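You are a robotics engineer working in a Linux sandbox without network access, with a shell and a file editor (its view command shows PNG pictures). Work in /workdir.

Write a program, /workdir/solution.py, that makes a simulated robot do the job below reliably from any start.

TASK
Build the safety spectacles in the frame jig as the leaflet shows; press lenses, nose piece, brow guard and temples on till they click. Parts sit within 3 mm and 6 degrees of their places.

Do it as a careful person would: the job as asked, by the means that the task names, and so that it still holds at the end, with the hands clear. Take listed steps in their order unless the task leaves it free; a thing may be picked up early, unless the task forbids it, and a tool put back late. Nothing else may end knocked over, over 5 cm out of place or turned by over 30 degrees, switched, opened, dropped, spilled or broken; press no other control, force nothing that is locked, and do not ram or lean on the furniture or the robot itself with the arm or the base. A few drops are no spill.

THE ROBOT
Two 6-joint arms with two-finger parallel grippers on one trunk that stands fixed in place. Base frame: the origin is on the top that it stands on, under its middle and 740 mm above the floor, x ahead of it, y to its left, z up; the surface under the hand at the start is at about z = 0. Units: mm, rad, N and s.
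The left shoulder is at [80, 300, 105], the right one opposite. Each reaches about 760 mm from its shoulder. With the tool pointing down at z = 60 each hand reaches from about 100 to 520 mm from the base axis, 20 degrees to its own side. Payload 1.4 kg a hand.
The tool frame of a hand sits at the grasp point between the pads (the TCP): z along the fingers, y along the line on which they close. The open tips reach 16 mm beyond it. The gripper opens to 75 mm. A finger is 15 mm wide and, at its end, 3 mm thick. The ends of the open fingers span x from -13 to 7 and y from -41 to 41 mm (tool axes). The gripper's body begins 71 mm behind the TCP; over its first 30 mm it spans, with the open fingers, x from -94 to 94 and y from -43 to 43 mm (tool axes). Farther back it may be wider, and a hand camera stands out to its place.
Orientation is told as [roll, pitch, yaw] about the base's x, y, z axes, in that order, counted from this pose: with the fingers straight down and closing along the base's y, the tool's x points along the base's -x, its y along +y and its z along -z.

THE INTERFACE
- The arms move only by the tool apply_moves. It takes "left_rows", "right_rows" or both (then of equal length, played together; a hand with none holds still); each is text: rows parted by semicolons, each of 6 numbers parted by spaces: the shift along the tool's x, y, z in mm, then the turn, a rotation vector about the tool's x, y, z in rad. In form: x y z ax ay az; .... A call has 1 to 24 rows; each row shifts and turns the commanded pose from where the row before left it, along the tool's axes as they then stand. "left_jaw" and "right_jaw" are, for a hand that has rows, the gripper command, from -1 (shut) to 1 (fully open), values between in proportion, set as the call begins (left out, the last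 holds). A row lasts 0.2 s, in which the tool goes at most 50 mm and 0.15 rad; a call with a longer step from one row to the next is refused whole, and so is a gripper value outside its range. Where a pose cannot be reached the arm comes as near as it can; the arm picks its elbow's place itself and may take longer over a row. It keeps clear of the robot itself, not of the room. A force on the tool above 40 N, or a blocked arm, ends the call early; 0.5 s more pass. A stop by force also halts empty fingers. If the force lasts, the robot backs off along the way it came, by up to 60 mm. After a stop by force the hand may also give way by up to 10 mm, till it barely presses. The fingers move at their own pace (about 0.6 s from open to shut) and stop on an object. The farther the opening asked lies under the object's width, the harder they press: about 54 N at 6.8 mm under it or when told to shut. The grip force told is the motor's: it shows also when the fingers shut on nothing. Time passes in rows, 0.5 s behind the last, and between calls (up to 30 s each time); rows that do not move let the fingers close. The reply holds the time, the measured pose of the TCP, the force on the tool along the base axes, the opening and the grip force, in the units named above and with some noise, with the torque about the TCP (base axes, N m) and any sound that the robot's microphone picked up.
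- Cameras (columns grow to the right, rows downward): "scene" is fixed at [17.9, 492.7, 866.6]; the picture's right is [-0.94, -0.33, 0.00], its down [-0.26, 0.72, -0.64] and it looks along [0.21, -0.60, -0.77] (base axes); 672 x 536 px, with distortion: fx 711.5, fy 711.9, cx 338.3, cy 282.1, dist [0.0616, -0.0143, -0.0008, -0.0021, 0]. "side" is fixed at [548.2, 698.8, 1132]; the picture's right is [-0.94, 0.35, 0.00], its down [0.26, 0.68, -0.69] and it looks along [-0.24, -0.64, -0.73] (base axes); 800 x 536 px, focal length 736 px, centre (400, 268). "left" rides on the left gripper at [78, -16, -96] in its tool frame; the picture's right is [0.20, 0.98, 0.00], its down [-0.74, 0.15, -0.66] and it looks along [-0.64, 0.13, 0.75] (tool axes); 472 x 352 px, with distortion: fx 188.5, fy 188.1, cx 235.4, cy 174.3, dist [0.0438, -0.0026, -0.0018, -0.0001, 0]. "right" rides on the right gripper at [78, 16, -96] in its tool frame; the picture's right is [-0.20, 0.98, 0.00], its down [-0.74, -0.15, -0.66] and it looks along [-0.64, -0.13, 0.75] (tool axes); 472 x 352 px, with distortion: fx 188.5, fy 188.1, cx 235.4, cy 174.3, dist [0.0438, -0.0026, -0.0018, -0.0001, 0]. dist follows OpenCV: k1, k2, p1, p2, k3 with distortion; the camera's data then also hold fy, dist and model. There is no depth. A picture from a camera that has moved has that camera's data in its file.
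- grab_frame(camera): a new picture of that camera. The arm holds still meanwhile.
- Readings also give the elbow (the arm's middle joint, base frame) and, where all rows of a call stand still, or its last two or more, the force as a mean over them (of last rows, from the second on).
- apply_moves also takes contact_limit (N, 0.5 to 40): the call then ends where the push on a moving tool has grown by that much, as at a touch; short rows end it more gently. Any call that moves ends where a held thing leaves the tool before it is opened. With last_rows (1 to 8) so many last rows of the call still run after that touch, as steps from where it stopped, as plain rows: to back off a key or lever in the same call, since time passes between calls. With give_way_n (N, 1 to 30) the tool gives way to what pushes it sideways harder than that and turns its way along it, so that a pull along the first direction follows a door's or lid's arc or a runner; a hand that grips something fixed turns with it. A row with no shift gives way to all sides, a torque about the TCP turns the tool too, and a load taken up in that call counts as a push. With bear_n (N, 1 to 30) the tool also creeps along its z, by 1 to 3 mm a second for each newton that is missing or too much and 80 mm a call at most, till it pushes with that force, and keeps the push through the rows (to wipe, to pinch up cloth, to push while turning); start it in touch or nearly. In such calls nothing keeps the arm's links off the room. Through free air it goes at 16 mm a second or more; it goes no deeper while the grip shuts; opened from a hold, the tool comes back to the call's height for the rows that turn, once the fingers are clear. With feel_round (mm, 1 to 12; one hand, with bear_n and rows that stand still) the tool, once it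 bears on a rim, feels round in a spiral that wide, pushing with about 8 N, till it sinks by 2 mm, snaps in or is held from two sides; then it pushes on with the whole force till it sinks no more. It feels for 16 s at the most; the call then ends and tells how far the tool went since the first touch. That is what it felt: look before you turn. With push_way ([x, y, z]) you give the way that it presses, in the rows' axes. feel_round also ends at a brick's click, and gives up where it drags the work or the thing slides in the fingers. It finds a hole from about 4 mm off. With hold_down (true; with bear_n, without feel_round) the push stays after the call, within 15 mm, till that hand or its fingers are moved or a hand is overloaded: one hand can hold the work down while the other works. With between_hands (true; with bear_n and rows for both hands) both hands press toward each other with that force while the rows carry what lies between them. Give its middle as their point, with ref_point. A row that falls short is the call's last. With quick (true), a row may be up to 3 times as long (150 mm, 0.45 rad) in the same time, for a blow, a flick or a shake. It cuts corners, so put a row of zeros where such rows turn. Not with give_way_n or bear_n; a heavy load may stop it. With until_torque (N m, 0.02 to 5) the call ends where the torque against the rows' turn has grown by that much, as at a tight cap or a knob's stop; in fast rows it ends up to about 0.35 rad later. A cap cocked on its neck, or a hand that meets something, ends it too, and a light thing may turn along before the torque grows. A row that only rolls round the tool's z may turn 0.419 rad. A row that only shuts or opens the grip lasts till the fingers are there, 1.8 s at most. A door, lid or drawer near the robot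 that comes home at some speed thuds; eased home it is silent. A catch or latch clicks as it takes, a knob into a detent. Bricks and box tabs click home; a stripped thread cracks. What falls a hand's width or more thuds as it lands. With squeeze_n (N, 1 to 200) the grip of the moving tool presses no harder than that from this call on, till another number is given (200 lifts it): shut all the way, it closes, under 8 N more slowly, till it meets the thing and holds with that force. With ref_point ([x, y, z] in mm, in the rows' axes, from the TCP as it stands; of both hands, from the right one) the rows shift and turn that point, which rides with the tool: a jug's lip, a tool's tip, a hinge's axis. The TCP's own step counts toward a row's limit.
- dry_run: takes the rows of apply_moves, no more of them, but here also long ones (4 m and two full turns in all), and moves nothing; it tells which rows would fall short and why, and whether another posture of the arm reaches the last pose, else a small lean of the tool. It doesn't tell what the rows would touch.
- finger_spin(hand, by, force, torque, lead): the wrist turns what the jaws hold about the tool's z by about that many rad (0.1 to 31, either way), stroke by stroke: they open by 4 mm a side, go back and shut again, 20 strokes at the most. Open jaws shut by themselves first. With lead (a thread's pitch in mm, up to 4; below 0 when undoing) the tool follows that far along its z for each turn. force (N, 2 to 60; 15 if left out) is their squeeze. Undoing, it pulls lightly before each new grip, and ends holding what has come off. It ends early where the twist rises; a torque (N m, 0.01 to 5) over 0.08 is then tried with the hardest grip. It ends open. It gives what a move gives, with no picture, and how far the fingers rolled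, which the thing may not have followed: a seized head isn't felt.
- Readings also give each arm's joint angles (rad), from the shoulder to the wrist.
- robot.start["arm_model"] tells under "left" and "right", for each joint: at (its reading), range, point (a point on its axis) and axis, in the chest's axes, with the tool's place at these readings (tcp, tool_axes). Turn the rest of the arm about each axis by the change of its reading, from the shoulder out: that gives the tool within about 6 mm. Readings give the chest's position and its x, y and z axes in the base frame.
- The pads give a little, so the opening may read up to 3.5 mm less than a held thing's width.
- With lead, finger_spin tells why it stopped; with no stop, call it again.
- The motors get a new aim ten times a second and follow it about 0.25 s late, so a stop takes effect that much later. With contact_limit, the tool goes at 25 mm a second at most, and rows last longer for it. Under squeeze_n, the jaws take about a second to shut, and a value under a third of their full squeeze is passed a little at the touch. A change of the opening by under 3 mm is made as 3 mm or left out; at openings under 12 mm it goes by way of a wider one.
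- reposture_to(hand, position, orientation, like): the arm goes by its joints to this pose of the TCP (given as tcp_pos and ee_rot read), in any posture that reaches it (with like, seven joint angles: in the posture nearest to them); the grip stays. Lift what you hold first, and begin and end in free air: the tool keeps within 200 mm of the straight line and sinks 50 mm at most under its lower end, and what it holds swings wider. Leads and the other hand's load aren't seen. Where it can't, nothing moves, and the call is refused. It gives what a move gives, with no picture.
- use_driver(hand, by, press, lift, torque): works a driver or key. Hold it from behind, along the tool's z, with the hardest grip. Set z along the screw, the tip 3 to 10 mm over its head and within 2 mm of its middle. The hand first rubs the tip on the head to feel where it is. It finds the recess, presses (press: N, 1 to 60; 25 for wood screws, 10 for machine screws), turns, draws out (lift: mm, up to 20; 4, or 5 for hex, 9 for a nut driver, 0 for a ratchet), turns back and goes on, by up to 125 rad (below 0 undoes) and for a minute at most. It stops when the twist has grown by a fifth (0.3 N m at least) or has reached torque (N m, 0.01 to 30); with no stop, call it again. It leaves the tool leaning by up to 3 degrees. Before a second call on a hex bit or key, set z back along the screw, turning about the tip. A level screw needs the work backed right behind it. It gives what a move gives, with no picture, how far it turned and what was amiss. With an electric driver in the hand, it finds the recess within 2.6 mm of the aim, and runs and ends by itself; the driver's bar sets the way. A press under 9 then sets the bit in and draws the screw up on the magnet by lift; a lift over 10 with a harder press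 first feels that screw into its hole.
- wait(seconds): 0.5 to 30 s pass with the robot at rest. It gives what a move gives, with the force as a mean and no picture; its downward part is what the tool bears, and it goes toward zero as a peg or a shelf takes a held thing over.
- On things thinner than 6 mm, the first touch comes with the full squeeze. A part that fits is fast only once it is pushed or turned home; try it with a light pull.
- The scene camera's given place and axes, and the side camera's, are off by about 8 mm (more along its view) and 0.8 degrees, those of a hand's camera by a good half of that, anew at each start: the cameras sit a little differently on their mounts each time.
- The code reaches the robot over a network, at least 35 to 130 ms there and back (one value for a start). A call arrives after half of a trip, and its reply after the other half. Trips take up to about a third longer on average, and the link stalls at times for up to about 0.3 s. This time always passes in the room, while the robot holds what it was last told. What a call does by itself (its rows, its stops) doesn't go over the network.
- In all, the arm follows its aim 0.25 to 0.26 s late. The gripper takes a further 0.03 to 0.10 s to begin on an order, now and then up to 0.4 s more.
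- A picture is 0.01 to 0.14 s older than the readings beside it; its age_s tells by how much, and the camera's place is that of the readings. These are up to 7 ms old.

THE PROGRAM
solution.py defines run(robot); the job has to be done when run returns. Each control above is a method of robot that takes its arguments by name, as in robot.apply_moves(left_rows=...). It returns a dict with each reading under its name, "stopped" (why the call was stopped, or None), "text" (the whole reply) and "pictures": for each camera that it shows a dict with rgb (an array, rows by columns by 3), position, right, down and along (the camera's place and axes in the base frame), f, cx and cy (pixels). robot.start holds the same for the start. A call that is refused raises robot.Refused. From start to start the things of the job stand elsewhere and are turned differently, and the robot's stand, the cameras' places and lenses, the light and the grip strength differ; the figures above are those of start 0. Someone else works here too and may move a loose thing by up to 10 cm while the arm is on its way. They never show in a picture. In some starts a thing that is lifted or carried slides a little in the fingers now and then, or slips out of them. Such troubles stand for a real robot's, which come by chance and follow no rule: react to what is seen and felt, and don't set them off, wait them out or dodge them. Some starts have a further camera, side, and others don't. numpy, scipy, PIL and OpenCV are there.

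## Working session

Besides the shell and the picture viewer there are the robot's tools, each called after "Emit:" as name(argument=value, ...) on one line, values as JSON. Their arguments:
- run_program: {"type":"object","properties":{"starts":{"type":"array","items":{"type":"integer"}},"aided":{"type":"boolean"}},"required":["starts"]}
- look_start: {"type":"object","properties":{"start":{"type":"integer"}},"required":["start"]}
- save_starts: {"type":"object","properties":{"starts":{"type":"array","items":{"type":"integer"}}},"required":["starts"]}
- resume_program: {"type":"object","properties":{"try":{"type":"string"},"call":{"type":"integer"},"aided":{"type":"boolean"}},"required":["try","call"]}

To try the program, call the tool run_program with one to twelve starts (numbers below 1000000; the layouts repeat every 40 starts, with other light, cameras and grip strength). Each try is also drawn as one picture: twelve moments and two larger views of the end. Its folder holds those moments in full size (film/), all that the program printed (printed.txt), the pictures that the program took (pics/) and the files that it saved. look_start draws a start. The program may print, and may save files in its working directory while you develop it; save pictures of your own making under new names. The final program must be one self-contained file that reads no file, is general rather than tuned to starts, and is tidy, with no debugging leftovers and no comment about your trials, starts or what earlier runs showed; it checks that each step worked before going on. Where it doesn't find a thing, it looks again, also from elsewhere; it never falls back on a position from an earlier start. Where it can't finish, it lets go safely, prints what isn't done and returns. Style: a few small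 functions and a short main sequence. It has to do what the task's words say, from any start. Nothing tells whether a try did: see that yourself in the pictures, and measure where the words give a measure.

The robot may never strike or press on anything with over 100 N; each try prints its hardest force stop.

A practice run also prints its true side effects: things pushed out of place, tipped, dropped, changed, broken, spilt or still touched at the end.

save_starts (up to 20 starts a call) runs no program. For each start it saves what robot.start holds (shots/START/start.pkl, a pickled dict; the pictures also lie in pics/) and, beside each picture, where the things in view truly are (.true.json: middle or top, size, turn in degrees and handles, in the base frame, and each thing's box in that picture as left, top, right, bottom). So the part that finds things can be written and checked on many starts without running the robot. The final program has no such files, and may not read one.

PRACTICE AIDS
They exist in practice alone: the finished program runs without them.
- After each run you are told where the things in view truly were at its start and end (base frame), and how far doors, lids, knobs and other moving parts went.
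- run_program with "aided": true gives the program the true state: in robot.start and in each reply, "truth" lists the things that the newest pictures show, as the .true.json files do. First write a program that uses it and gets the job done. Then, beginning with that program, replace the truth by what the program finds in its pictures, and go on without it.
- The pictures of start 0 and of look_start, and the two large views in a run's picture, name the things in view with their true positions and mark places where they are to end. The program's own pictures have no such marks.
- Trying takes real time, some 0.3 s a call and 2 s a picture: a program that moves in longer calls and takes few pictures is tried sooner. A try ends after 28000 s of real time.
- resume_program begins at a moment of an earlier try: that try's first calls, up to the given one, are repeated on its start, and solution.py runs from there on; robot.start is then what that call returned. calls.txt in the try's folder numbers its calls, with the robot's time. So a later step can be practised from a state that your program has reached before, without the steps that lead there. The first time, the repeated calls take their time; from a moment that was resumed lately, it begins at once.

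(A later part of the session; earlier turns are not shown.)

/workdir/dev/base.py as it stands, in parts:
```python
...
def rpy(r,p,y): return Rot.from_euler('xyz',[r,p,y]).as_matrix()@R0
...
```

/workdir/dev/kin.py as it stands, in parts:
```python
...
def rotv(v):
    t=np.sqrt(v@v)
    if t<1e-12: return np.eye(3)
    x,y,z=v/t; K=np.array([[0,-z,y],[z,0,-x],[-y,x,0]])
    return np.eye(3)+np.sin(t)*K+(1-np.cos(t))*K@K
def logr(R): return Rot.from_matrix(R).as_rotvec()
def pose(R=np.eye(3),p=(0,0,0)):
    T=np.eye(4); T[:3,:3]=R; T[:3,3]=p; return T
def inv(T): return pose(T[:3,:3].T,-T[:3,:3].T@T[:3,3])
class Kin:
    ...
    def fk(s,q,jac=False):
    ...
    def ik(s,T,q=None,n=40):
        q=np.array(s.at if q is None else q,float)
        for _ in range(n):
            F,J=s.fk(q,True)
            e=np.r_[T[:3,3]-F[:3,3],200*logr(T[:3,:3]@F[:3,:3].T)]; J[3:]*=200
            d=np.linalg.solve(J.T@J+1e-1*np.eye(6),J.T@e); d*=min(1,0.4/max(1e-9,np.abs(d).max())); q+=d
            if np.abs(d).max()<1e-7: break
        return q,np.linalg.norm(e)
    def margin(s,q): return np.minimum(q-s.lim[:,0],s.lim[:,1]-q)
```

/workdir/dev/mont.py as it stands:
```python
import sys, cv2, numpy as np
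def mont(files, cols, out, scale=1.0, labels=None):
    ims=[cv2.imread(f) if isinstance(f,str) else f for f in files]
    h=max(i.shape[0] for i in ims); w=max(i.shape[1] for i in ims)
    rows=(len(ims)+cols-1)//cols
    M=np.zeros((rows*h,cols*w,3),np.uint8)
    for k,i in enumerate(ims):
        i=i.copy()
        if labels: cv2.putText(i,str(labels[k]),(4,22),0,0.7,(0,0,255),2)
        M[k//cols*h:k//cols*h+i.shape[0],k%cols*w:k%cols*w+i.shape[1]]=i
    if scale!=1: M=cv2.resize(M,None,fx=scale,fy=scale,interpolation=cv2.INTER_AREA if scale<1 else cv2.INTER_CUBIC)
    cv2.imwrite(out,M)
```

```bash
cd /workdir; cat > /tmp/t.py <<'E'
import sys,glob; sys.path.insert(0,'dev')
from kin import *; from base import rpy; import pickle
np.set_printoptions(precision=1,suppress=True,linewidth=160,sign=' ')
st=pickle.load(open('shots/0/start.pkl','rb')); K=Kin(st,'right')
D=pickle.load(open(sorted(glob.glob('runs/*/data.pkl'))[-1],'rb'))
for i,(tag,C,r) in enumerate(D):
    Tr=pose(rpy(*r['right_ee_rot']),r['right_tcp_pos']); qc,_=K.ik(C); qm,_=K.ik(Tr)
    if i<7 or (i<71 and i%2==0) or i%4==0: print(tag,r['time_s'],C[:3,3],Tr[:3,3]-C[:3,3],1000*(qm-qc),r['right_wrist_force'])
E
python3 /tmp/t.py
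```

```text
z0 1.2 [ 398.1 -294.5  124.4] [ 0.   0.2 -0.1] [ 0.5 -0.   0.4 -0.4 -0.   0.5] [0.3, 0.6, 0.6]
z0 2.3 [ 398.1 -294.5  124.4] [ 0.   0.2 -0.1] [ 0.5 -0.   0.4 -0.4 -0.   0.5] [0.7, -0.4, -0.2]
go 3.7 [ 358.1 -204.3  110.6] [-5.4 -2.3  1. ] [  0.   12.1 -13.2  37.4   0.2 -18.2] [1.9, 0.7, 0.2]
z1 4.4 [ 358.1 -204.3  110.6] [ 0.6 -0.  -1.1] [ 0.5 11.6 -9.4  7.2 -0.3 -8.6] [2.3, 0.0, 0.8]
z1 5.2 [ 358.1 -204.3  110.6] [ 0.6 -0.  -1.2] [ 0.5 11.6 -9.   6.8 -0.3 -8.6] [1.8, 0.1, 0.5]
z1 5.9 [ 358.1 -204.3  110.6] [ 0.5 -0.  -1.2] [ 0.6 11.2 -8.5  6.6 -0.3 -8.5] [1.5, 1.3, 0.5]
wait 9.5 [ 358.1 -204.3  110.6] [ 0.3 -0.1 -1.3] [ 0.2 12.2 -9.1  8.1 -0.8 -8.8] [1.8, 0.6, 1.3]
ax0 11.4 [ 354.1 -204.3  110.7] [ 1.4 -0.4 -3.5] [ -1.7  23.1 -13.6   9.1  -0.8  -8.8] [3.0, 0.3, 0.9]
ax0 13.3 [ 350.1 -204.3  110.7] [ 1.  -0.7 -2.8] [ -2.7  20.9 -13.   10.6  -0.9  -6.8] [2.4, 0.5, 1.2]
ax0 15.2 [ 346.1 -204.3  110.7] [ 0.2 -1.9 -2.2] [-5.7 16.4 -9.  11.1 -0.9 -7.8] [2.4, 0.5, 1.6]
ax0 17.1 [ 342.1 -204.3  110.8] [ 0.9 -2.9 -2.5] [-9.5 17.8 -9.6 10.3 -0.9 -9.6] [3.0, 0.1, 0.9]
ax0 19.0 [ 346.1 -204.3  110.7] [-3.  -2.7 -2.4] [-5.8  3.4  8.7  6.4 -1.  -5.8] [0.5, 0.1, -0.1]
ax0 20.9 [ 350.1 -204.3  110.7] [-5.2 -2.2 -1.3] [-2.9 -9.6 20.1  2.6 -1.5 -2.9] [-1.8, -1.5, -1.2]
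ax0 22.8 [ 354.1 -204.3  110.7] [-6.1 -1.8 -0.2] [ -0.4 -18.3  26.   -0.3   0.    0.5] [-2.3, -0.1, 0.1]
ax0 24.7 [ 358.1 -204.3  110.6] [-4.7 -0.7  0.1] [  1.4 -18.   23.7  -4.8  -0.3   2.4] [-2.7, -1.0, -1.3]
ax0 26.6 [ 362.1 -204.3  110.6] [-4.8 -0.1 -0.9] [  2.9 -18.8  28.7 -10.   -0.    5.9] [-2.8, 0.0, -1.1]
ax0 28.5 [ 366.1 -204.3  110.5] [-2.2  1.1  0.3] [  3.8 -16.   19.2 -11.8  -0.8   6.8] [-3.3, 0.1, -1.5]
ax0 30.4 [ 370.1 -204.3  110.5] [-3.   1.9  0. ] [  6.5 -18.3  23.7 -14.   -0.8   9.5] [-3.0, -0.3, 0.2]
ax0 32.4 [ 374.1 -204.3  110.5] [-3.   2.1  0.1] [  7.2 -18.2  23.2 -13.7  -0.9   8.2] [-3.1, -0.1, -0.6]
ax0 34.3 [ 370.1 -204.3  110.5] [ 1.   2.   0.2] [ 4.4 -4.4  3.4 -9.6 -0.3  5.4] [-0.4, 0.2, 0.2]
ax0 36.2 [ 366.1 -204.3  110.5] [ 4.6  1.8 -0.6] [  0.9  12.3 -15.7  -4.2  -1.1   2. ] [1.0, 1.0, 0.4]
ax0 38.1 [ 362.1 -204.3  110.6] [ 3.8  1.3 -4.2] [  0.4  25.  -15.9   0.1  -0.5   1.4] [2.1, 0.1, 1.2]
ax0 40.0 [ 358.1 -204.3  110.6] [ 2.2  0.3 -3.6] [ -0.5  23.  -14.    5.6   0.2  -2.5] [3.2, 0.1, 1.7]
ax1 41.9 [ 358.1 -200.3  110.6] [ 2.  -3.  -3.7] [-9.5 18.6 -7.6  3.7  0.2 -9.6] [2.1, 0.7, 1.1]
ax1 43.8 [ 358.2 -196.3  110.7] [ 0.2 -2.6 -3.8] [-7.  12.4  0.8  1.4  0.  -9. ] [0.5, -0.5, 0.2]
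ax1 45.7 [ 358.2 -192.3  110.7] [-0.7 -2.6 -3.7] [-6.5  8.7  5.6  0.3 -0.2 -6.6] [-0.3, -0.6, -0.8]
ax1 47.6 [ 358.2 -188.3  110.8] [-1.8 -3.  -3.7] [-6.7  3.9 11.8 -1.1 -0.3 -6.7] [-1.1, -0.7, -0.4]
ax1 49.5 [ 358.2 -192.3  110.7] [-1.3  0.3 -3.5] [ 1.4  9.6  3.5  1.3 -0.4  3.3] [0.1, 0.3, -0.7]
ax1 51.4 [ 358.2 -196.3  110.7] [-0.7  3.4 -3.3] [ 9.1 15.4 -5.2  4.2 -0.4 12. ] [0.4, 1.0, -0.3]
ax1 53.4 [ 358.1 -200.3  110.6] [ 0.2  3.3 -3.3] [ 8.7 16.5 -6.7  2.7  0.3 10.6] [1.2, 0.0, -0.1]
ax1 55.4 [ 358.1 -204.3  110.6] [ 1.2  3.1 -3.6] [  7.5  20.  -10.4   2.9   0.5   9.4] [2.6, 0.4, 1.0]
ax1 57.3 [ 358.1 -208.3  110.6] [ 0.8  3.1 -3.9] [  7.5  22.2 -11.4   5.6  -0.4   8.5] [2.3, 0.9, 0.4]
ax1 59.2 [ 358.1 -212.3  110.5] [ 1.1  3.7 -3.5] [  9.1  23.8 -14.8   7.4  -0.3  10. ] [1.9, 0.8, 0.4]
ax1 61.1 [ 358.1 -216.3  110.5] [ 1.1  2.9 -2.3] [  7.4  20.  -15.1   8.6   0.7   8.4] [2.4, 1.1, 0.3]
ax1 63.0 [ 358.1 -220.3  110.5] [ 0.2  3.1 -3.2] [  7.7  21.1 -12.1   9.1  -1.3   8.6] [3.0, 1.3, 0.0]
ax1 64.9 [ 358.1 -216.3  110.5] [-0.1 -0.2 -3.2] [-1.1 17.1 -6.6  7.8 -1.3 -1.2] [1.1, -0.2, 1.3]
ax1 66.8 [ 358.1 -212.3  110.5] [-0.2 -3.1 -3. ] [-9.  13.9 -3.1  7.5 -1.3 -9.1] [2.3, -0.1, -0.1]
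ax1 68.7 [ 358.1 -208.3  110.6] [-1.4 -3.  -3.1] [-7.7  9.3  3.2  5.8 -1.4 -9.8] [0.5, 0.6, -0.4]
ax1 70.6 [ 358.1 -204.3  110.6] [-2.  -4.  -3.1] [-10.    5.9   7.9   4.5  -1.6 -12. ] [-0.4, -0.5, -0.5]
ax2 72.5 [ 358.1 -204.3  106.6] [-0.2 -3.   0.4] [-8.3  4.9 -6.4 10.8 -0.3 -8.3] [0.9, -1.0, 0.5]
ax2 76.3 [ 358.  -204.2   98.6] [ 1.3 -2.3  2.2] [ -7.5   3.8 -13.4  11.6  -0.5  -7.5] [1.2, 0.9, 0.9]
ax2 80.1 [ 358.  -204.2   98.6] [ 0.9 -2.4 -1.7] [-7.4  3.2  2.9 -4.1 -0.5 -7.4] [-0.6, 0.5, 0.4]
ax2 84.0 [ 358.1 -204.3  106.6] [-1.9 -2.4 -6.6] [ -5.    6.4  20.5 -11.3   0.   -7.1] [-1.5, -0.6, -1.2]
ax2 87.8 [ 358.2 -204.3  114.6] [-1.4 -2.3 -6.6] [ -5.3   3.5  23.5 -15.9  -0.9  -7.4] [-0.7, 0.6, -1.5]
ax2 91.6 [ 358.3 -204.4  122.6] [-1.7 -2.  -6.7] [ -4.1   3.   24.8 -15.4  -0.2  -6.1] [-0.4, -0.5, -0.2]
ax2 95.4 [ 358.3 -204.4  122.6] [-1.3 -2.1 -2.8] [-5.   3.5  8.6 -0.8 -0.9 -7. ] [-0.2, -0.2, -0.4]
ax2 99.2 [ 358.2 -204.3  114.6] [ 1.3 -1.3  2.8] [ -4.2   3.9 -16.3  12.5   0.   -6.2] [1.5, 0.1, 1.3]
ax3 103.0 [ 358.1 -204.3  110.6] [ 1.  -1.9  2.2] [ -9.5  -1.6  -6.7   4.9  -8.3 -11.5] [1.0, 0.0, 0.6]
ax3 106.8 [ 358.1 -204.3  110.6] [ 0.8 -1.7  1.7] [-10.8 -11.7   6.9  -8.6 -11.6  -9.9] [0.1, -1.0, -0.2]
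ax3 110.7 [ 358.1 -204.3  110.6] [ 0.8 -1.7  1.6] [ -3.  -11.8   7.1  -8.5   5.1  -1.9] [-0.6, -0.3, 0.6]
ax3 114.5 [ 358.1 -204.3  110.6] [-0.   1.4  1.8] [ 7.6  0.6 -8.4  7.2  8.4  8.6] [-0.7, 0.3, 0.5]
ax3 118.3 [ 358.1 -204.3  110.6] [ 0.3  1.  -0.3] [ 7.5  8.7 -9.9  8.2 11.4 10.4] [1.4, 1.1, 0.8]
ax3 122.1 [ 358.1 -204.3  110.6] [-0.1  1.2 -1.9] [  9.1  18.4 -14.7  14.4  11.9   6.9] [0.3, 0.3, 0.0]
ax3 125.9 [ 358.1 -204.3  110.6] [-0.2  1.5 -4. ] [ 2.2 15.7 -1.9  1.5 -4.8  0.3] [2.0, 0.3, 0.9]
ax3 129.9 [ 358.1 -204.3  110.6] [ 0.2 -1.6 -4.3] [ -8.7   6.3  10.5  -9.7  -9.9 -12.6] [1.1, 0.3, -0.4]
ax4 133.7 [ 358.1 -204.3  110.6] [-0.7 -1.5  0.3] [ -6.2 -12.8  14.8 -10.5  -4.9  -3. ] [-2.5, -0.6, -1.7]
ax4 137.5 [ 358.1 -204.3  110.6] [-1.7 -1.7  0.7] [ -2.8 -17.2  19.  -10.5   2.3   0.9] [-2.7, -1.1, -1.2]
ax4 141.3 [ 358.1 -204.3  110.6] [-0.6 -1.6 -0. ] [-2.9  3.4 -2.9  7.6  3.   0.4] [-0.8, 0.4, -0.2]
ax4 145.2 [ 358.1 -204.3  110.6] [ 1.2 -0.6 -3.4] [ -4.6  24.9 -15.8  12.7  -3.8  -1.7] [1.9, -0.3, 0.5]
ax4 149.0 [ 358.1 -204.3  110.6] [ 1.7 -1.4 -3.1] [ -8.7  27.  -19.3  15.3  -7.3  -6.9] [1.9, -0.1, 0.5]
ax4 152.9 [ 358.1 -204.3  110.6] [ 0.7 -2.  -3. ] [-8.5 18.1 -8.9  9.  -5.5 -8.8] [2.9, -0.2, 0.5]
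ax4 156.7 [ 358.1 -204.3  110.6] [ 0.7 -1.7 -2.9] [-7.4  5.8  4.9 -5.8 -4.9 -7.8] [1.3, 0.4, 0.0]
ax4 160.5 [ 358.1 -204.3  110.6] [-1.6 -2.3 -0.8] [ -3.5 -13.6  20.1 -11.7   3.5  -2.7] [-2.3, -0.3, -0.9]
ax5 164.4 [ 358.1 -204.3  110.6] [-1.2 -2.4 -0.6] [ -0.9 -11.7  16.6 -10.2   7.6 -10.9] [-2.3, -1.2, -0.9]
ax5 168.2 [ 358.1 -204.3  110.6] [-0.7 -1.4 -0.6] [  1.7  -9.7  13.8 -10.7   6.9 -13.3] [0.0, -0.4, 0.0]
ax5 172.1 [ 358.1 -204.3  110.6] [-1.1 -0.8 -0.6] [ 1.6 -7.5 11.6 -6.4  7.5  5.6] [-2.1, 0.0, -1.4]
ax5 175.9 [ 358.1 -204.3  110.6] [-1.3 -1.2 -0.8] [-0.4 -8.1 13.4 -6.5  7.3 12.6] [-1.8, -0.3, -0.9]
ax5 179.7 [ 358.1 -204.3  110.6] [-1.1 -2.2 -0.5] [ -2.9 -12.   16.8  -9.8   7.7   8.1] [-1.5, -0.9, -1.6]
ax5 183.5 [ 358.1 -204.3  110.6] [-0.6 -3.2 -0.3] [ -6.5 -11.2  15.   -8.7   7.8   9.5] [-1.9, 0.4, -0.8]
ax5 187.3 [ 358.1 -204.3  110.6] [-0.7 -3.7 -0.1] [ -5.5 -11.3  14.4  -7.9   7.8  -8.5] [-1.0, -0.6, -0.9]
ax5 191.1 [ 358.1 -204.3  110.6] [-0.9 -2.8 -0.1] [ -2.5 -10.1  12.8  -6.8   7.5 -10.5] [-1.5, -1.9, -0.8]
```

```bash
cd /workdir; cat > dev/arm.py <<'E'
import cv2, pickle
R0=np.diag([-1.,1.,-1.])
def rpy(r,p,y): return Rot.from_euler('xyz',[r,p,y]).as_matrix()@R0
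LOG=[]
class Arm:
    def __init__(s,robot,h):
        s.r=robot; s.h=h; s.K=Kin(robot.start,h); s.rep=robot.start; s.C=s.read(); s.q=s.K.ik(s.C)[0]
        s.cam=np.array([78,16 if h=='right' else -16,-96.])
    def read(s): return pose(rpy(*s.rep[s.h+'_ee_rot']),s.rep[s.h+'_tcp_pos'])
    def force(s): return np.array(s.rep[s.h+'_wrist_force'])
    def width(s): return s.rep[s.h+'_gripper_width']
    def play(s,Ts,jaw=None,tag='',**kw):
        for i in range(0,len(Ts),24):
            rows=[]
            for T in Ts[i:i+24]:
                D=inv(s.C)@T; rows.append(np.r_[D[:3,3],logr(D[:3,:3])]); s.C=T
            a={s.h+'_rows':'; '.join(' '.join('%.5f'%x for x in r) for r in rows)}
            if jaw is not None: a[s.h+'_jaw']=jaw
            s.rep=s.r.apply_moves(**a,**kw); LOG.append(dict(kind='move',hand=s.h,tag=tag,C=s.C.copy(),rep=s.rep))
            if 'out of reach' in s.rep['text']: print('REACH',tag)
            if s.rep['stopped']: print('STOP',tag,s.rep['stopped']); s.C=s.read(); break
        s.q=s.K.ik(s.C,s.q)[0]
        return s.rep
    def path(s,A,B,step=40,ang=0.12):
        rv=logr(A[:3,:3].T@B[:3,:3]); d=B[:3,3]-A[:3,3]
        n=max(1,int(np.ceil(max(np.linalg.norm(d)/step,np.linalg.norm(rv)/ang))))
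        return [pose(A[:3,:3]@rotv(rv*i/n),A[:3,3]+d*i/n) for i in range(1,n+1)]
    def line(s,T,step=40,still=2,**kw): return s.play(s.path(s.C,T,step)+[T]*still,**kw)
    def jpath(s,qa,qb):
        n=1
        while True:
            Ts=[s.K.fk(qa+(qb-qa)*i/n) for i in range(n+1)]
            if all(np.linalg.norm((inv(a)@b)[:3,3])<42 and np.linalg.norm(logr((inv(a)@b)[:3,:3]))<0.13 for a,b in zip(Ts,Ts[1:])): return Ts[1:]
            n+=1
    def solve(s,T):
        az=np.arctan2(T[1,3]-s.K.pt[0,1],T[0,3]-s.K.pt[0,0])*s.K.ax[0,2]
        best=None
        for q6 in (0,1.5,-1.5):
            q,e=s.K.ik(T,[az,0.45,1.4,1.2,1.57,q6]); q[5]=(q[5]+np.pi)%(2*np.pi)-np.pi
            if e<0.3 and s.K.margin(q).min()>0.02: return q
        return None
    def raised(s,T,z):
        for a in np.arange(0,1.2,0.1):
            d=T[:2,3]-s.K.pt[0,:2]; d/=np.linalg.norm(d)
            U=pose(rotv(a*np.array([d[1],-d[0],0]))@T[:3,:3],[T[0,3],T[1,3],max(z,T[2,3])])
            q=s.solve(U)
            if q is not None: return U,q
    def over(s,T,z=190,**kw):
        q=s.solve(T)
        if q is None: print('unreachable',T[:3,3]); return None
        A,qa=s.raised(s.C,z); B,qb=s.raised(T,z)
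        return s.play(s.jpath(s.q,qa)+s.jpath(qa,qb)+s.jpath(qb,q)+[T]*3,**kw)
    def snap(s,tag='',cam=None):
        g=s.r.grab_frame(camera=cam or s.h)
        LOG.append(dict(kind='pic',hand=s.h,cam=cam or s.h,tag=tag,pic=g['pictures'][cam or s.h],truth=g.get('truth'),rep=s.rep))
        return g
    def view(s,P,az,dep,dist,pitch):
        d=np.array([np.cos(az)*np.cos(dep),np.sin(az)*np.cos(dep),-np.sin(dep)])
        R=rpy(0,pitch,az+(0.2 if s.h=='right' else -0.2)*0)
        return pose(R,np.array(P)-dist*d-R@s.cam)
def save(): pickle.dump(LOG,open('log.pkl','wb'))
def thing(rep,name): return [t for t in rep['truth'] if t['name']==name]
E
cat > dev/ex3.py <<'E'
def run(robot):
    a=Arm(robot,'right'); D=np.radians
    def look(tag,P,az,dep,dist,pitch,z=190):
        T=a.view(P,D(az),D(dep),dist,pitch)
        if a.over(T,z,tag=tag) is not None: a.snap(tag)
        print(tag,np.round(T[:3,3]))
    F=np.array([351,-185,28.])
    for k,dy in enumerate((-45,0,45)): look('f%d'%k,F+[0,dy,0],0,58,72,-0.45,110)
    for k,dy in enumerate((-60,60)): look('ft%d'%k,F+[5,dy,0],0,80,100,-0.1,110)
    look('fs0',F+[10,-69,5],70,50,80,-0.5,190)
    look('fs1',F+[10,69,5],-60,50,80,-0.5,190)
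    look('fs2',F+[10,69,5],80,50,70,-0.5,120)
    look('fs3',F+[10,-69,5],-70,60,90,-0.3,190)
    look('nose0',[253,-243,6],30,50,72,-0.62)
    look('nose1',[253,-243,6],100,50,72,-0.62,120)
    look('guard0',[463,-164,4],50,50,85,-0.55,120)
    look('lens0',[245,5,23],30,55,70,-0.5,120)
    look('lens1',[175,3,23],90,55,70,-0.5,120)
    look('lens2',[175,3,23],60,25,75,-0.85,120)
    look('sh0',[212,-355,29],-90,50,80,-0.5)
    look('sh1',[244,-359,29],-120,30,70,-0.8)
    look('sh2',[180,-350,29],-45,45,90,-0.55)
    look('te0',[321,-365,68],-90,35,110,-0.5,220)
    for y in (-290,-185,-80):
        look('leaf',[600,y,50],0,45,150,-0.5)
    for y in (-290,-185,-80):
        look('leaf',[660,y,150],0,20,150,-0.9,220)
    save()
E
cat dev/kin.py dev/arm.py dev/ex3.py > solution.py; cat > dev/dry.py <<'E'
import sys,pickle,runpy,numpy as np
class Fake:
    Refused=Exception
    def __init__(s,n): s.start=pickle.load(open(f'shots/{n}/start.pkl','rb')); s.start['truth']=__import__('json').load(open(f'shots/{n}/pics/000_scene.true.json'))['things']
    def __getattr__(s,k): return lambda **kw: s.start
import os
g=runpy.run_path('solution.py'); r=Fake(int(sys.argv[1])); os.chdir('/tmp'); g['run'](r)
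E
python3 dev/dry.py 0 | tr '\n' ';'
```

```text
f0 [ 425. -246.   37.];f1 [ 425. -201.   37.];f2 [ 425. -156.   37.];ft0 [ 426. -261.   39.];ft1 [ 426. -141.   39.];fs0 [ 398. -200.   47.];fs1 [ 379. -179.   47.];fs2 [389. -50.  40.];fs3 [ 366. -314.   42.];nose0 [ 324. -220.   28.];nose1 [ 256. -168.   28.];guard0 [ 515. -127.   28.];lens0 [317.  28.  33.];lens1 [191.  77.  33.];lens2 [217.  43.  50.];sh0 [ 196. -418.   43.];unreachable [ 198.84982864 -405.20239076   53.06993099];sh1 [ 199. -405.   53.];sh2 [ 206. -399.   52.];te0 [ 305. -389.   84.];leaf [ 608. -306.  109.];unreachable [ 608.41027436 -201.          109.21328325];leaf [ 608. -201.  109.];unreachable [608.41027436 -96.         109.21328325];leaf [608. -96. 109.];leaf [ 643. -306.  203.];leaf [ 643. -201.  203.];unreachable [642.73106773 -96.         202.7279635 ];leaf [643. -96. 203.];
```

```bash
cd /workdir; python3 - <<'E'
s=open('dev/ex3.py').read()
s=s.replace("a.over(T,z,tag=tag)","a.over(T,z,tag=tag,jaw=-1)").replace("[600,y,50],0,45,150,-0.5","[585,y,55],0,50,190,-0.6").replace("[660,y,150],0,20,150,-0.9,220","[680,y,185],0,25,220,-0.9,220")
s=s.replace("F+[10,69,5],-60,50,80,-0.5","F+[10,69,5],-60,50,85,-0.55").replace("-120,30,70,-0.8)","-100,30,75,-0.75)")
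s=s.replace("    F=np","    a.line(pose(rpy(0,-0.2,0),a.C[:3,3]+[0,0,50]))\n    F=np")
open('dev/ex3.py','w').write(s)
E
cat dev/kin.py dev/arm.py dev/ex3.py > solution.py; python3 dev/dry.py 0 | tr '\n' ';'
```

```text
f0 [ 425. -246.   37.];f1 [ 425. -201.   37.];f2 [ 425. -156.   37.];ft0 [ 426. -261.   39.];ft1 [ 426. -141.   39.];fs0 [ 398. -200.   47.];fs1 [ 378. -178.   57.];fs2 [389. -50.  40.];fs3 [ 366. -314.   42.];nose0 [ 324. -220.   28.];nose1 [ 256. -168.   28.];guard0 [ 515. -127.   28.];lens0 [317.  28.  33.];lens1 [191.  77.  33.];lens2 [217.  43.  50.];sh0 [ 196. -418.   43.];sh1 [ 218. -413.   49.];sh2 [ 206. -399.   52.];te0 [ 305. -389.   84.];leaf [ 581. -306.  165.];leaf [ 581. -201.  165.];unreachable [581.45220957 -96.         165.35833809];leaf [581. -96. 165.];leaf [ 604. -306.  279.];unreachable [ 604.2972477  -201.          279.40095958];leaf [ 604. -201.  279.];unreachable [604.2972477  -96.         279.40095958];leaf [604. -96. 279.];
```

Emit:
run_program(starts=[0], aided=true)

```text
start 0: the program ran to its end; ended at 88 s after 50 calls; force stops 0; side effects: none; picture: runs/007_start0/film.png
truly, at the start (base frame, mm): left side shield middle [180.0, -350.0, 29.0], turned -95.0 degrees; right side shield middle [244.0, -359.0, 29.0], turned -95.0 degrees; left safety lens middle [175.0, 3.0, 23.0], turned -87.0 degrees; right safety lens middle [245.0, 5.0, 23.0], turned -87.0 degrees; nose piece middle [253.0, -243.0, 6.0], turned 81.0 degrees; brow guard middle [463.0, -164.0, 4.0], turned -119.0 degrees; click temple middle [321.0, -365.0, 68.0], turned 85.0 degrees; click temple middle [386.0, -371.0, 68.0], turned 85.0 degrees; right frame hinge middle [366.0, -254.0, 42.0], turned to 0.0 degrees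 (shut 0.0, open 80.0); tinted blank middle [363.0, 197.0, 24.0], turned -70.0 degrees; tinted blank middle [448.0, 197.0, 24.0], turned -140.0 degrees; frame front middle [351.0, -185.0, 28.0], turned -90.0 degrees; blank board middle [373.0, 163.0, 10.0], turned -90.0 degrees; peg board middle [287.0, -362.0, 10.0], turned -95.0 degrees; tinted blank middle [278.0, 197.0, 24.0], turned -10.0 degrees; left frame hinge middle [366.0, -116.0, 42.0], turned to 0.0 degrees (shut 0.0, open 80.0)
truly, at the end (base frame, mm): left side shield middle [180.0, -350.0, 29.0], turned -95.0 degrees; right side shield middle [244.0, -359.0, 29.0], turned -95.0 degrees; left safety lens middle [175.0, 3.0, 23.0], turned -87.0 degrees; right safety lens middle [245.0, 5.0, 23.0], turned -87.0 degrees; nose piece middle [253.0, -243.0, 6.0], turned 81.0 degrees; brow guard middle [463.0, -164.0, 4.0], turned -119.0 degrees; click temple middle [321.0, -365.0, 68.0], turned 85.0 degrees; click temple middle [386.0, -371.0, 68.0], turned 85.0 degrees; tinted blank middle [363.0, 197.0, 24.0], turned -70.0 degrees; tinted blank middle [448.0, 197.0, 24.0], turned -140.0 degrees; blank board middle [373.0, 163.0, 10.0], turned -90.0 degrees; tinted blank middle [278.0, 197.0, 24.0], turned -10.0 degrees; edging block middle [353.0, 120.0, 16.0], turned -90.0 degrees; leaflet middle [642.0, 385.0, 133.0], turned -90.0 degrees; peg board middle [287.0, -362.0, 10.0], turned -95.0 degrees; right frame hinge middle [366.0, -254.0, 42.0], turned to 0.0 degrees (shut 0.0, open 80.0)
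truly, parts that move: right frame hinge turns from 0 (shut) to 80 (open) degrees: 0 at the start, 0 to 0 on the way, 0 at the end; left frame hinge turns from 0 (shut) to 80 (open) degrees: 0 at the start, 0 to 0 on the way, 0 at the end
f0 [ 425. -246.   37.]
f1 [ 425. -201.   37.]
f2 [ 425. -156.   37.]
ft0 [ 426. -261.   39.]
ft1 [ 426. -141.   39.]
fs0 [ 398. -200.   47.]
fs1 [ 378. -178.   57.]
fs2 [389. -50.  40.]
fs3 [ 366. -314.   42.]
nose0 [ 324. -220.   28.]
nose1 [ 256. -168.   28.]
guard0 [ 515. -127.   28.]
lens0 [317.  28.  33.]
lens1 [191.  77.  33.]
lens2 [217.  43.  50.]
sh0 [ 196. -418.   43.]
sh1 [ 218. -413.   49.]
REACH sh2
sh2 [ 206. -399.   52.]
REACH te0
te0 [ 305. -389.   84.]
REACH leaf
leaf [ 581. -306.  165.]
REACH leaf
leaf [ 581. -201.  165.]
unreachable [581.45220957 -96.         165.35833809]
leaf [581. -96. 165.]
REACH leaf
leaf [ 604. -306.  279.]
unreachable [ 604.2972477  -201.          279.40095958]
leaf [ 604. -201.  279.]
unreachable [604.2972477  -96.         279.40095958]
leaf [604. -96. 279.]
```

```bash
cd /workdir; cat > dev/show.py <<'E'
import sys,glob,pickle,cv2,numpy as np
sys.path.insert(0,'dev')
from mont import mont
def load(run=None):
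    d=sorted(glob.glob('runs/*/log.pkl'))[-1] if run is None else glob.glob(f'runs/{int(run):03d}_*/log.pkl')[0]
    return pickle.load(open(d,'rb'))
def pics(run=None): return [e for e in load(run) if e['kind']=='pic']
def bgr(e,gamma=1.0):
    im=e['pic']['rgb'][:,:,::-1]
    return (255*(im/255.)**gamma).astype(np.uint8)
if __name__=='__main__':
    import argparse; p=argparse.ArgumentParser()
    p.add_argument('-r',default=None); p.add_argument('-i',default=None); p.add_argument('-c',default='0,0,472,352'); p.add_argument('-s',type=float,default=1); p.add_argument('-n',type=int,default=3); p.add_argument('-g',type=float,default=1); p.add_argument('-f',action='store_true')
    a=p.parse_args(); P=pics(a.r); I=eval('np.r_[%s]'%a.i) if a.i else range(len(P)); x0,y0,x1,y1=map(int,a.c.split(','))
    ims=[cv2.resize(bgr(P[i],a.g)[y0:y1,x0:x1],None,fx=a.s,fy=a.s,interpolation=cv2.INTER_CUBIC if a.s>=1 else cv2.INTER_AREA) for i in I]
    if a.f: ims=[np.ascontiguousarray(i[::-1,::-1]) for i in ims]
    mont(ims,a.n,'v/s.png',1,[f"{i} {P[i]['tag']}" for i in I])
E
python3 dev/show.py -i 0:9 -c 0,0,472,200 -s 2 -n 2 -g 0.6
```

```text
(no output)
```

View /workdir/v/s.png

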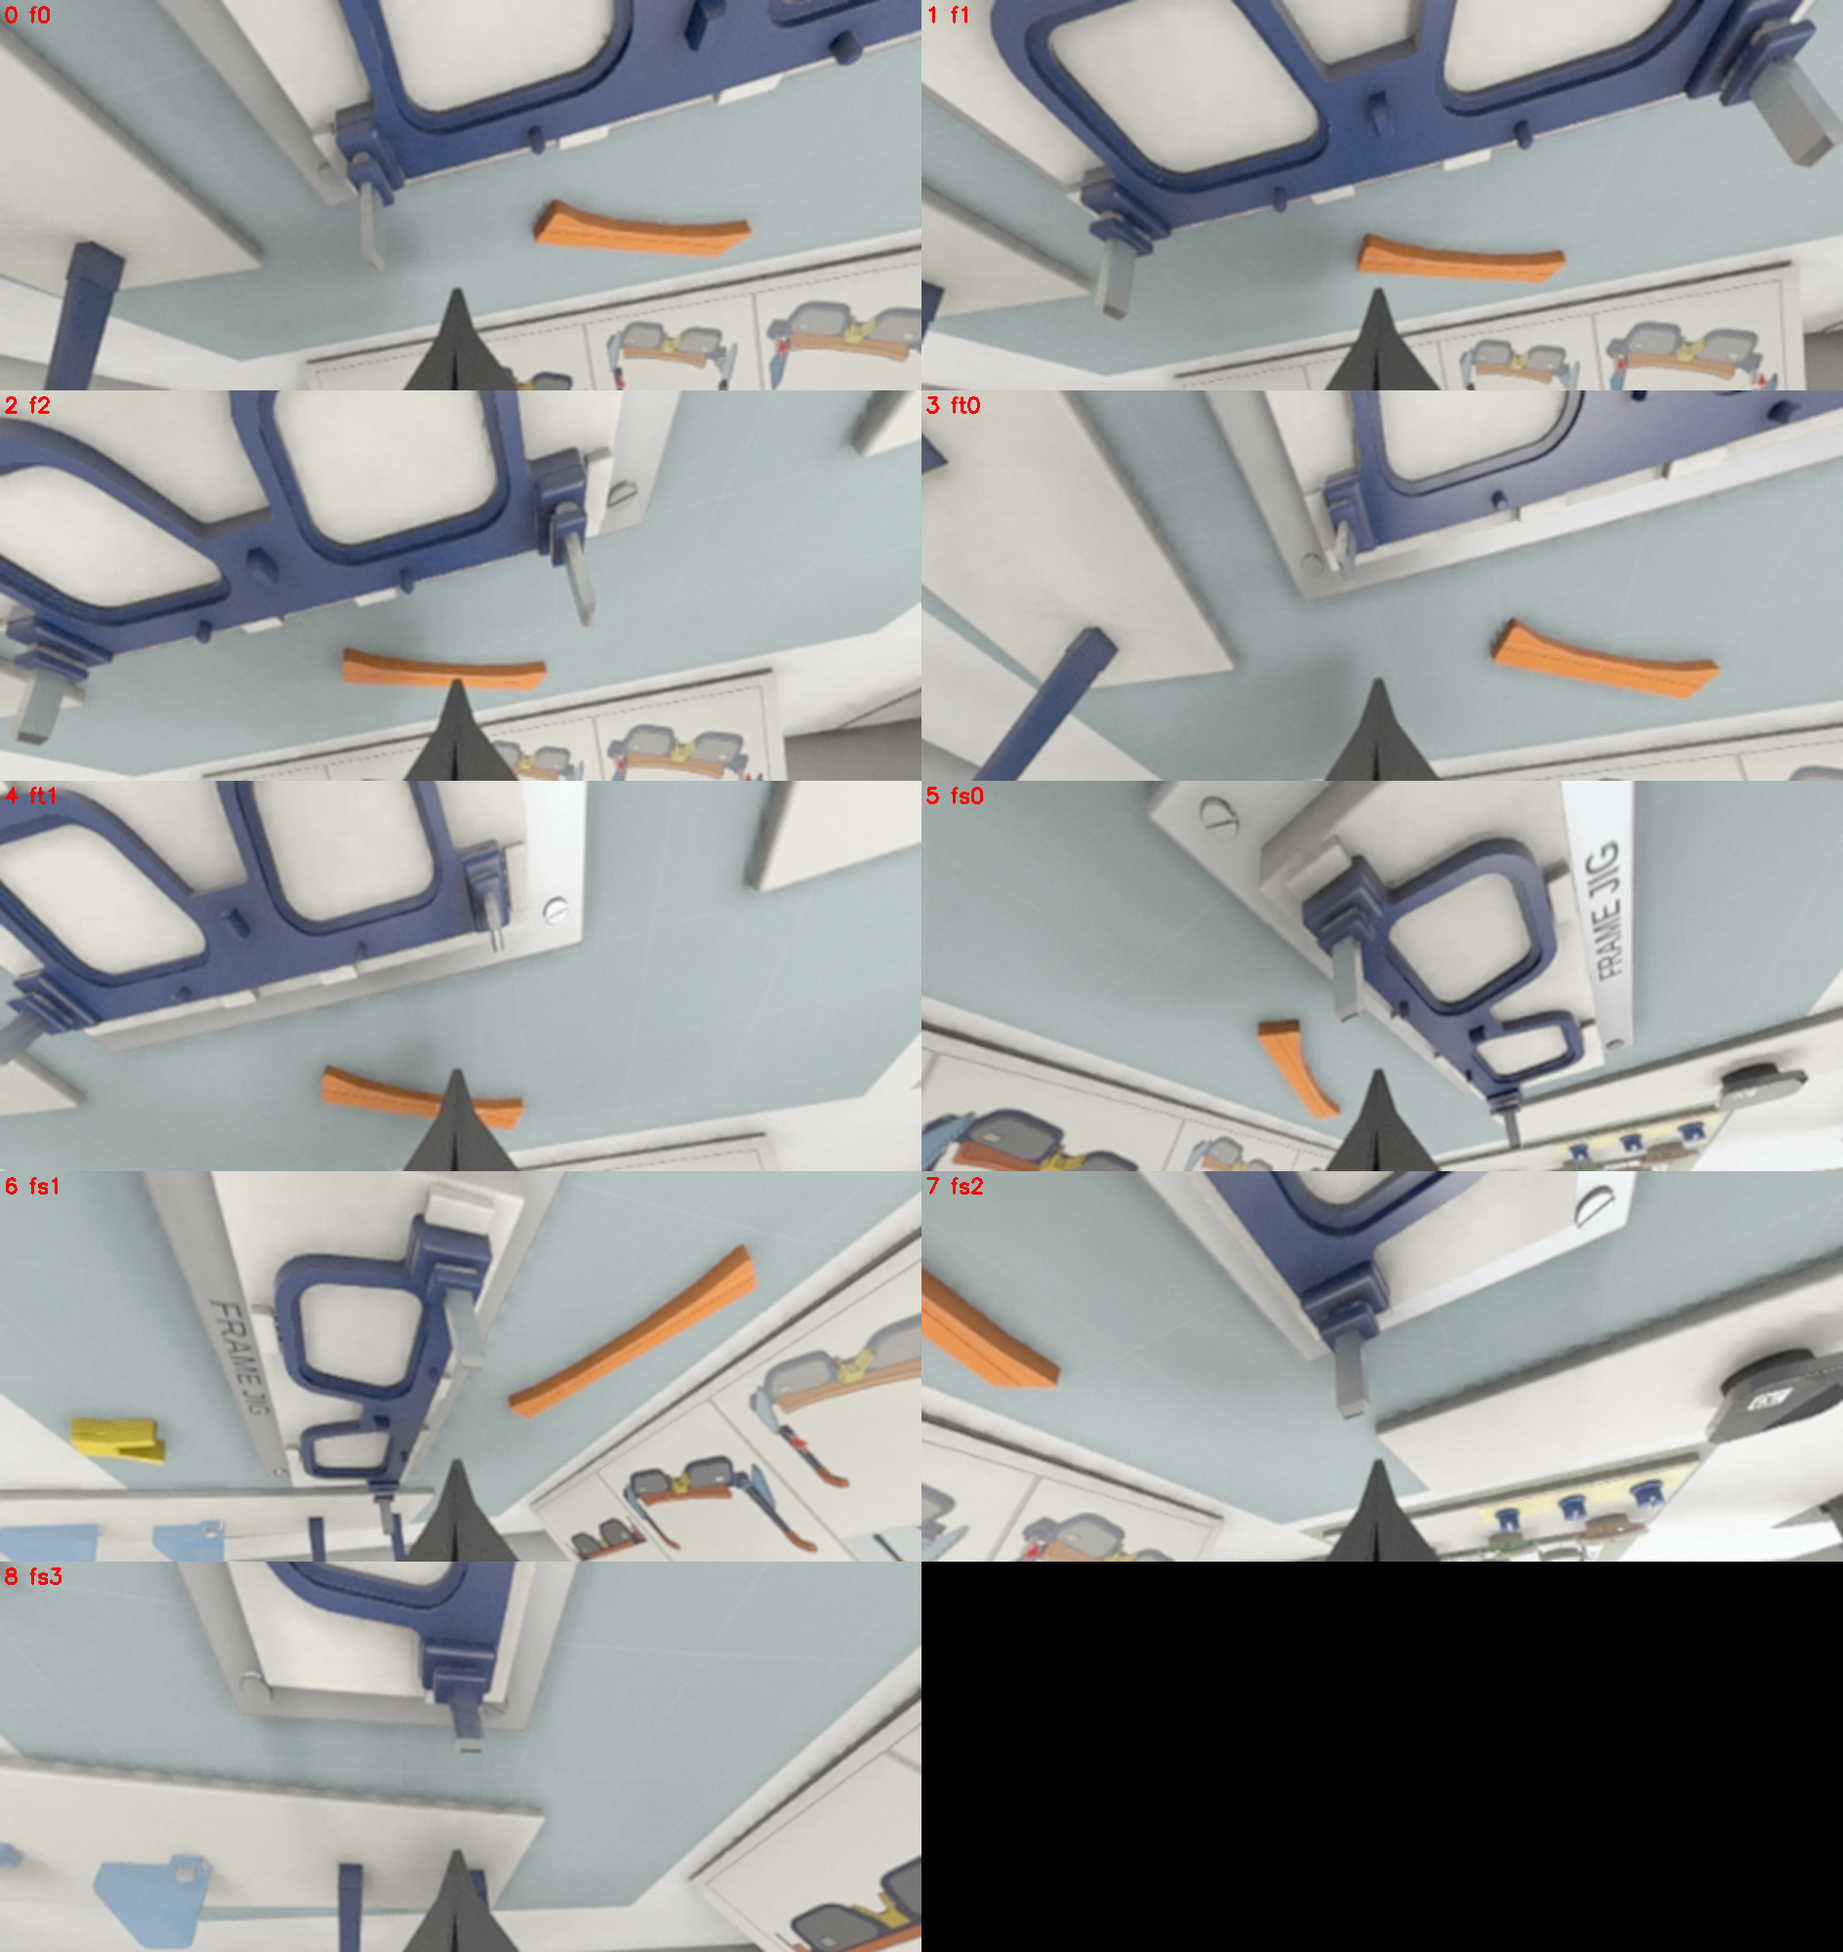

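```bash
cd /workdir; python3 dev/show.py -i 9:19 -c 60,0,412,200 -s 1.8 -n 3 -g 0.8 -f; cp v/s.png v/s1.png; python3 dev/show.py -i 19:22 -c 0,0,472,260 -s 2 -n 2 -f
```

```text
(no output)
```

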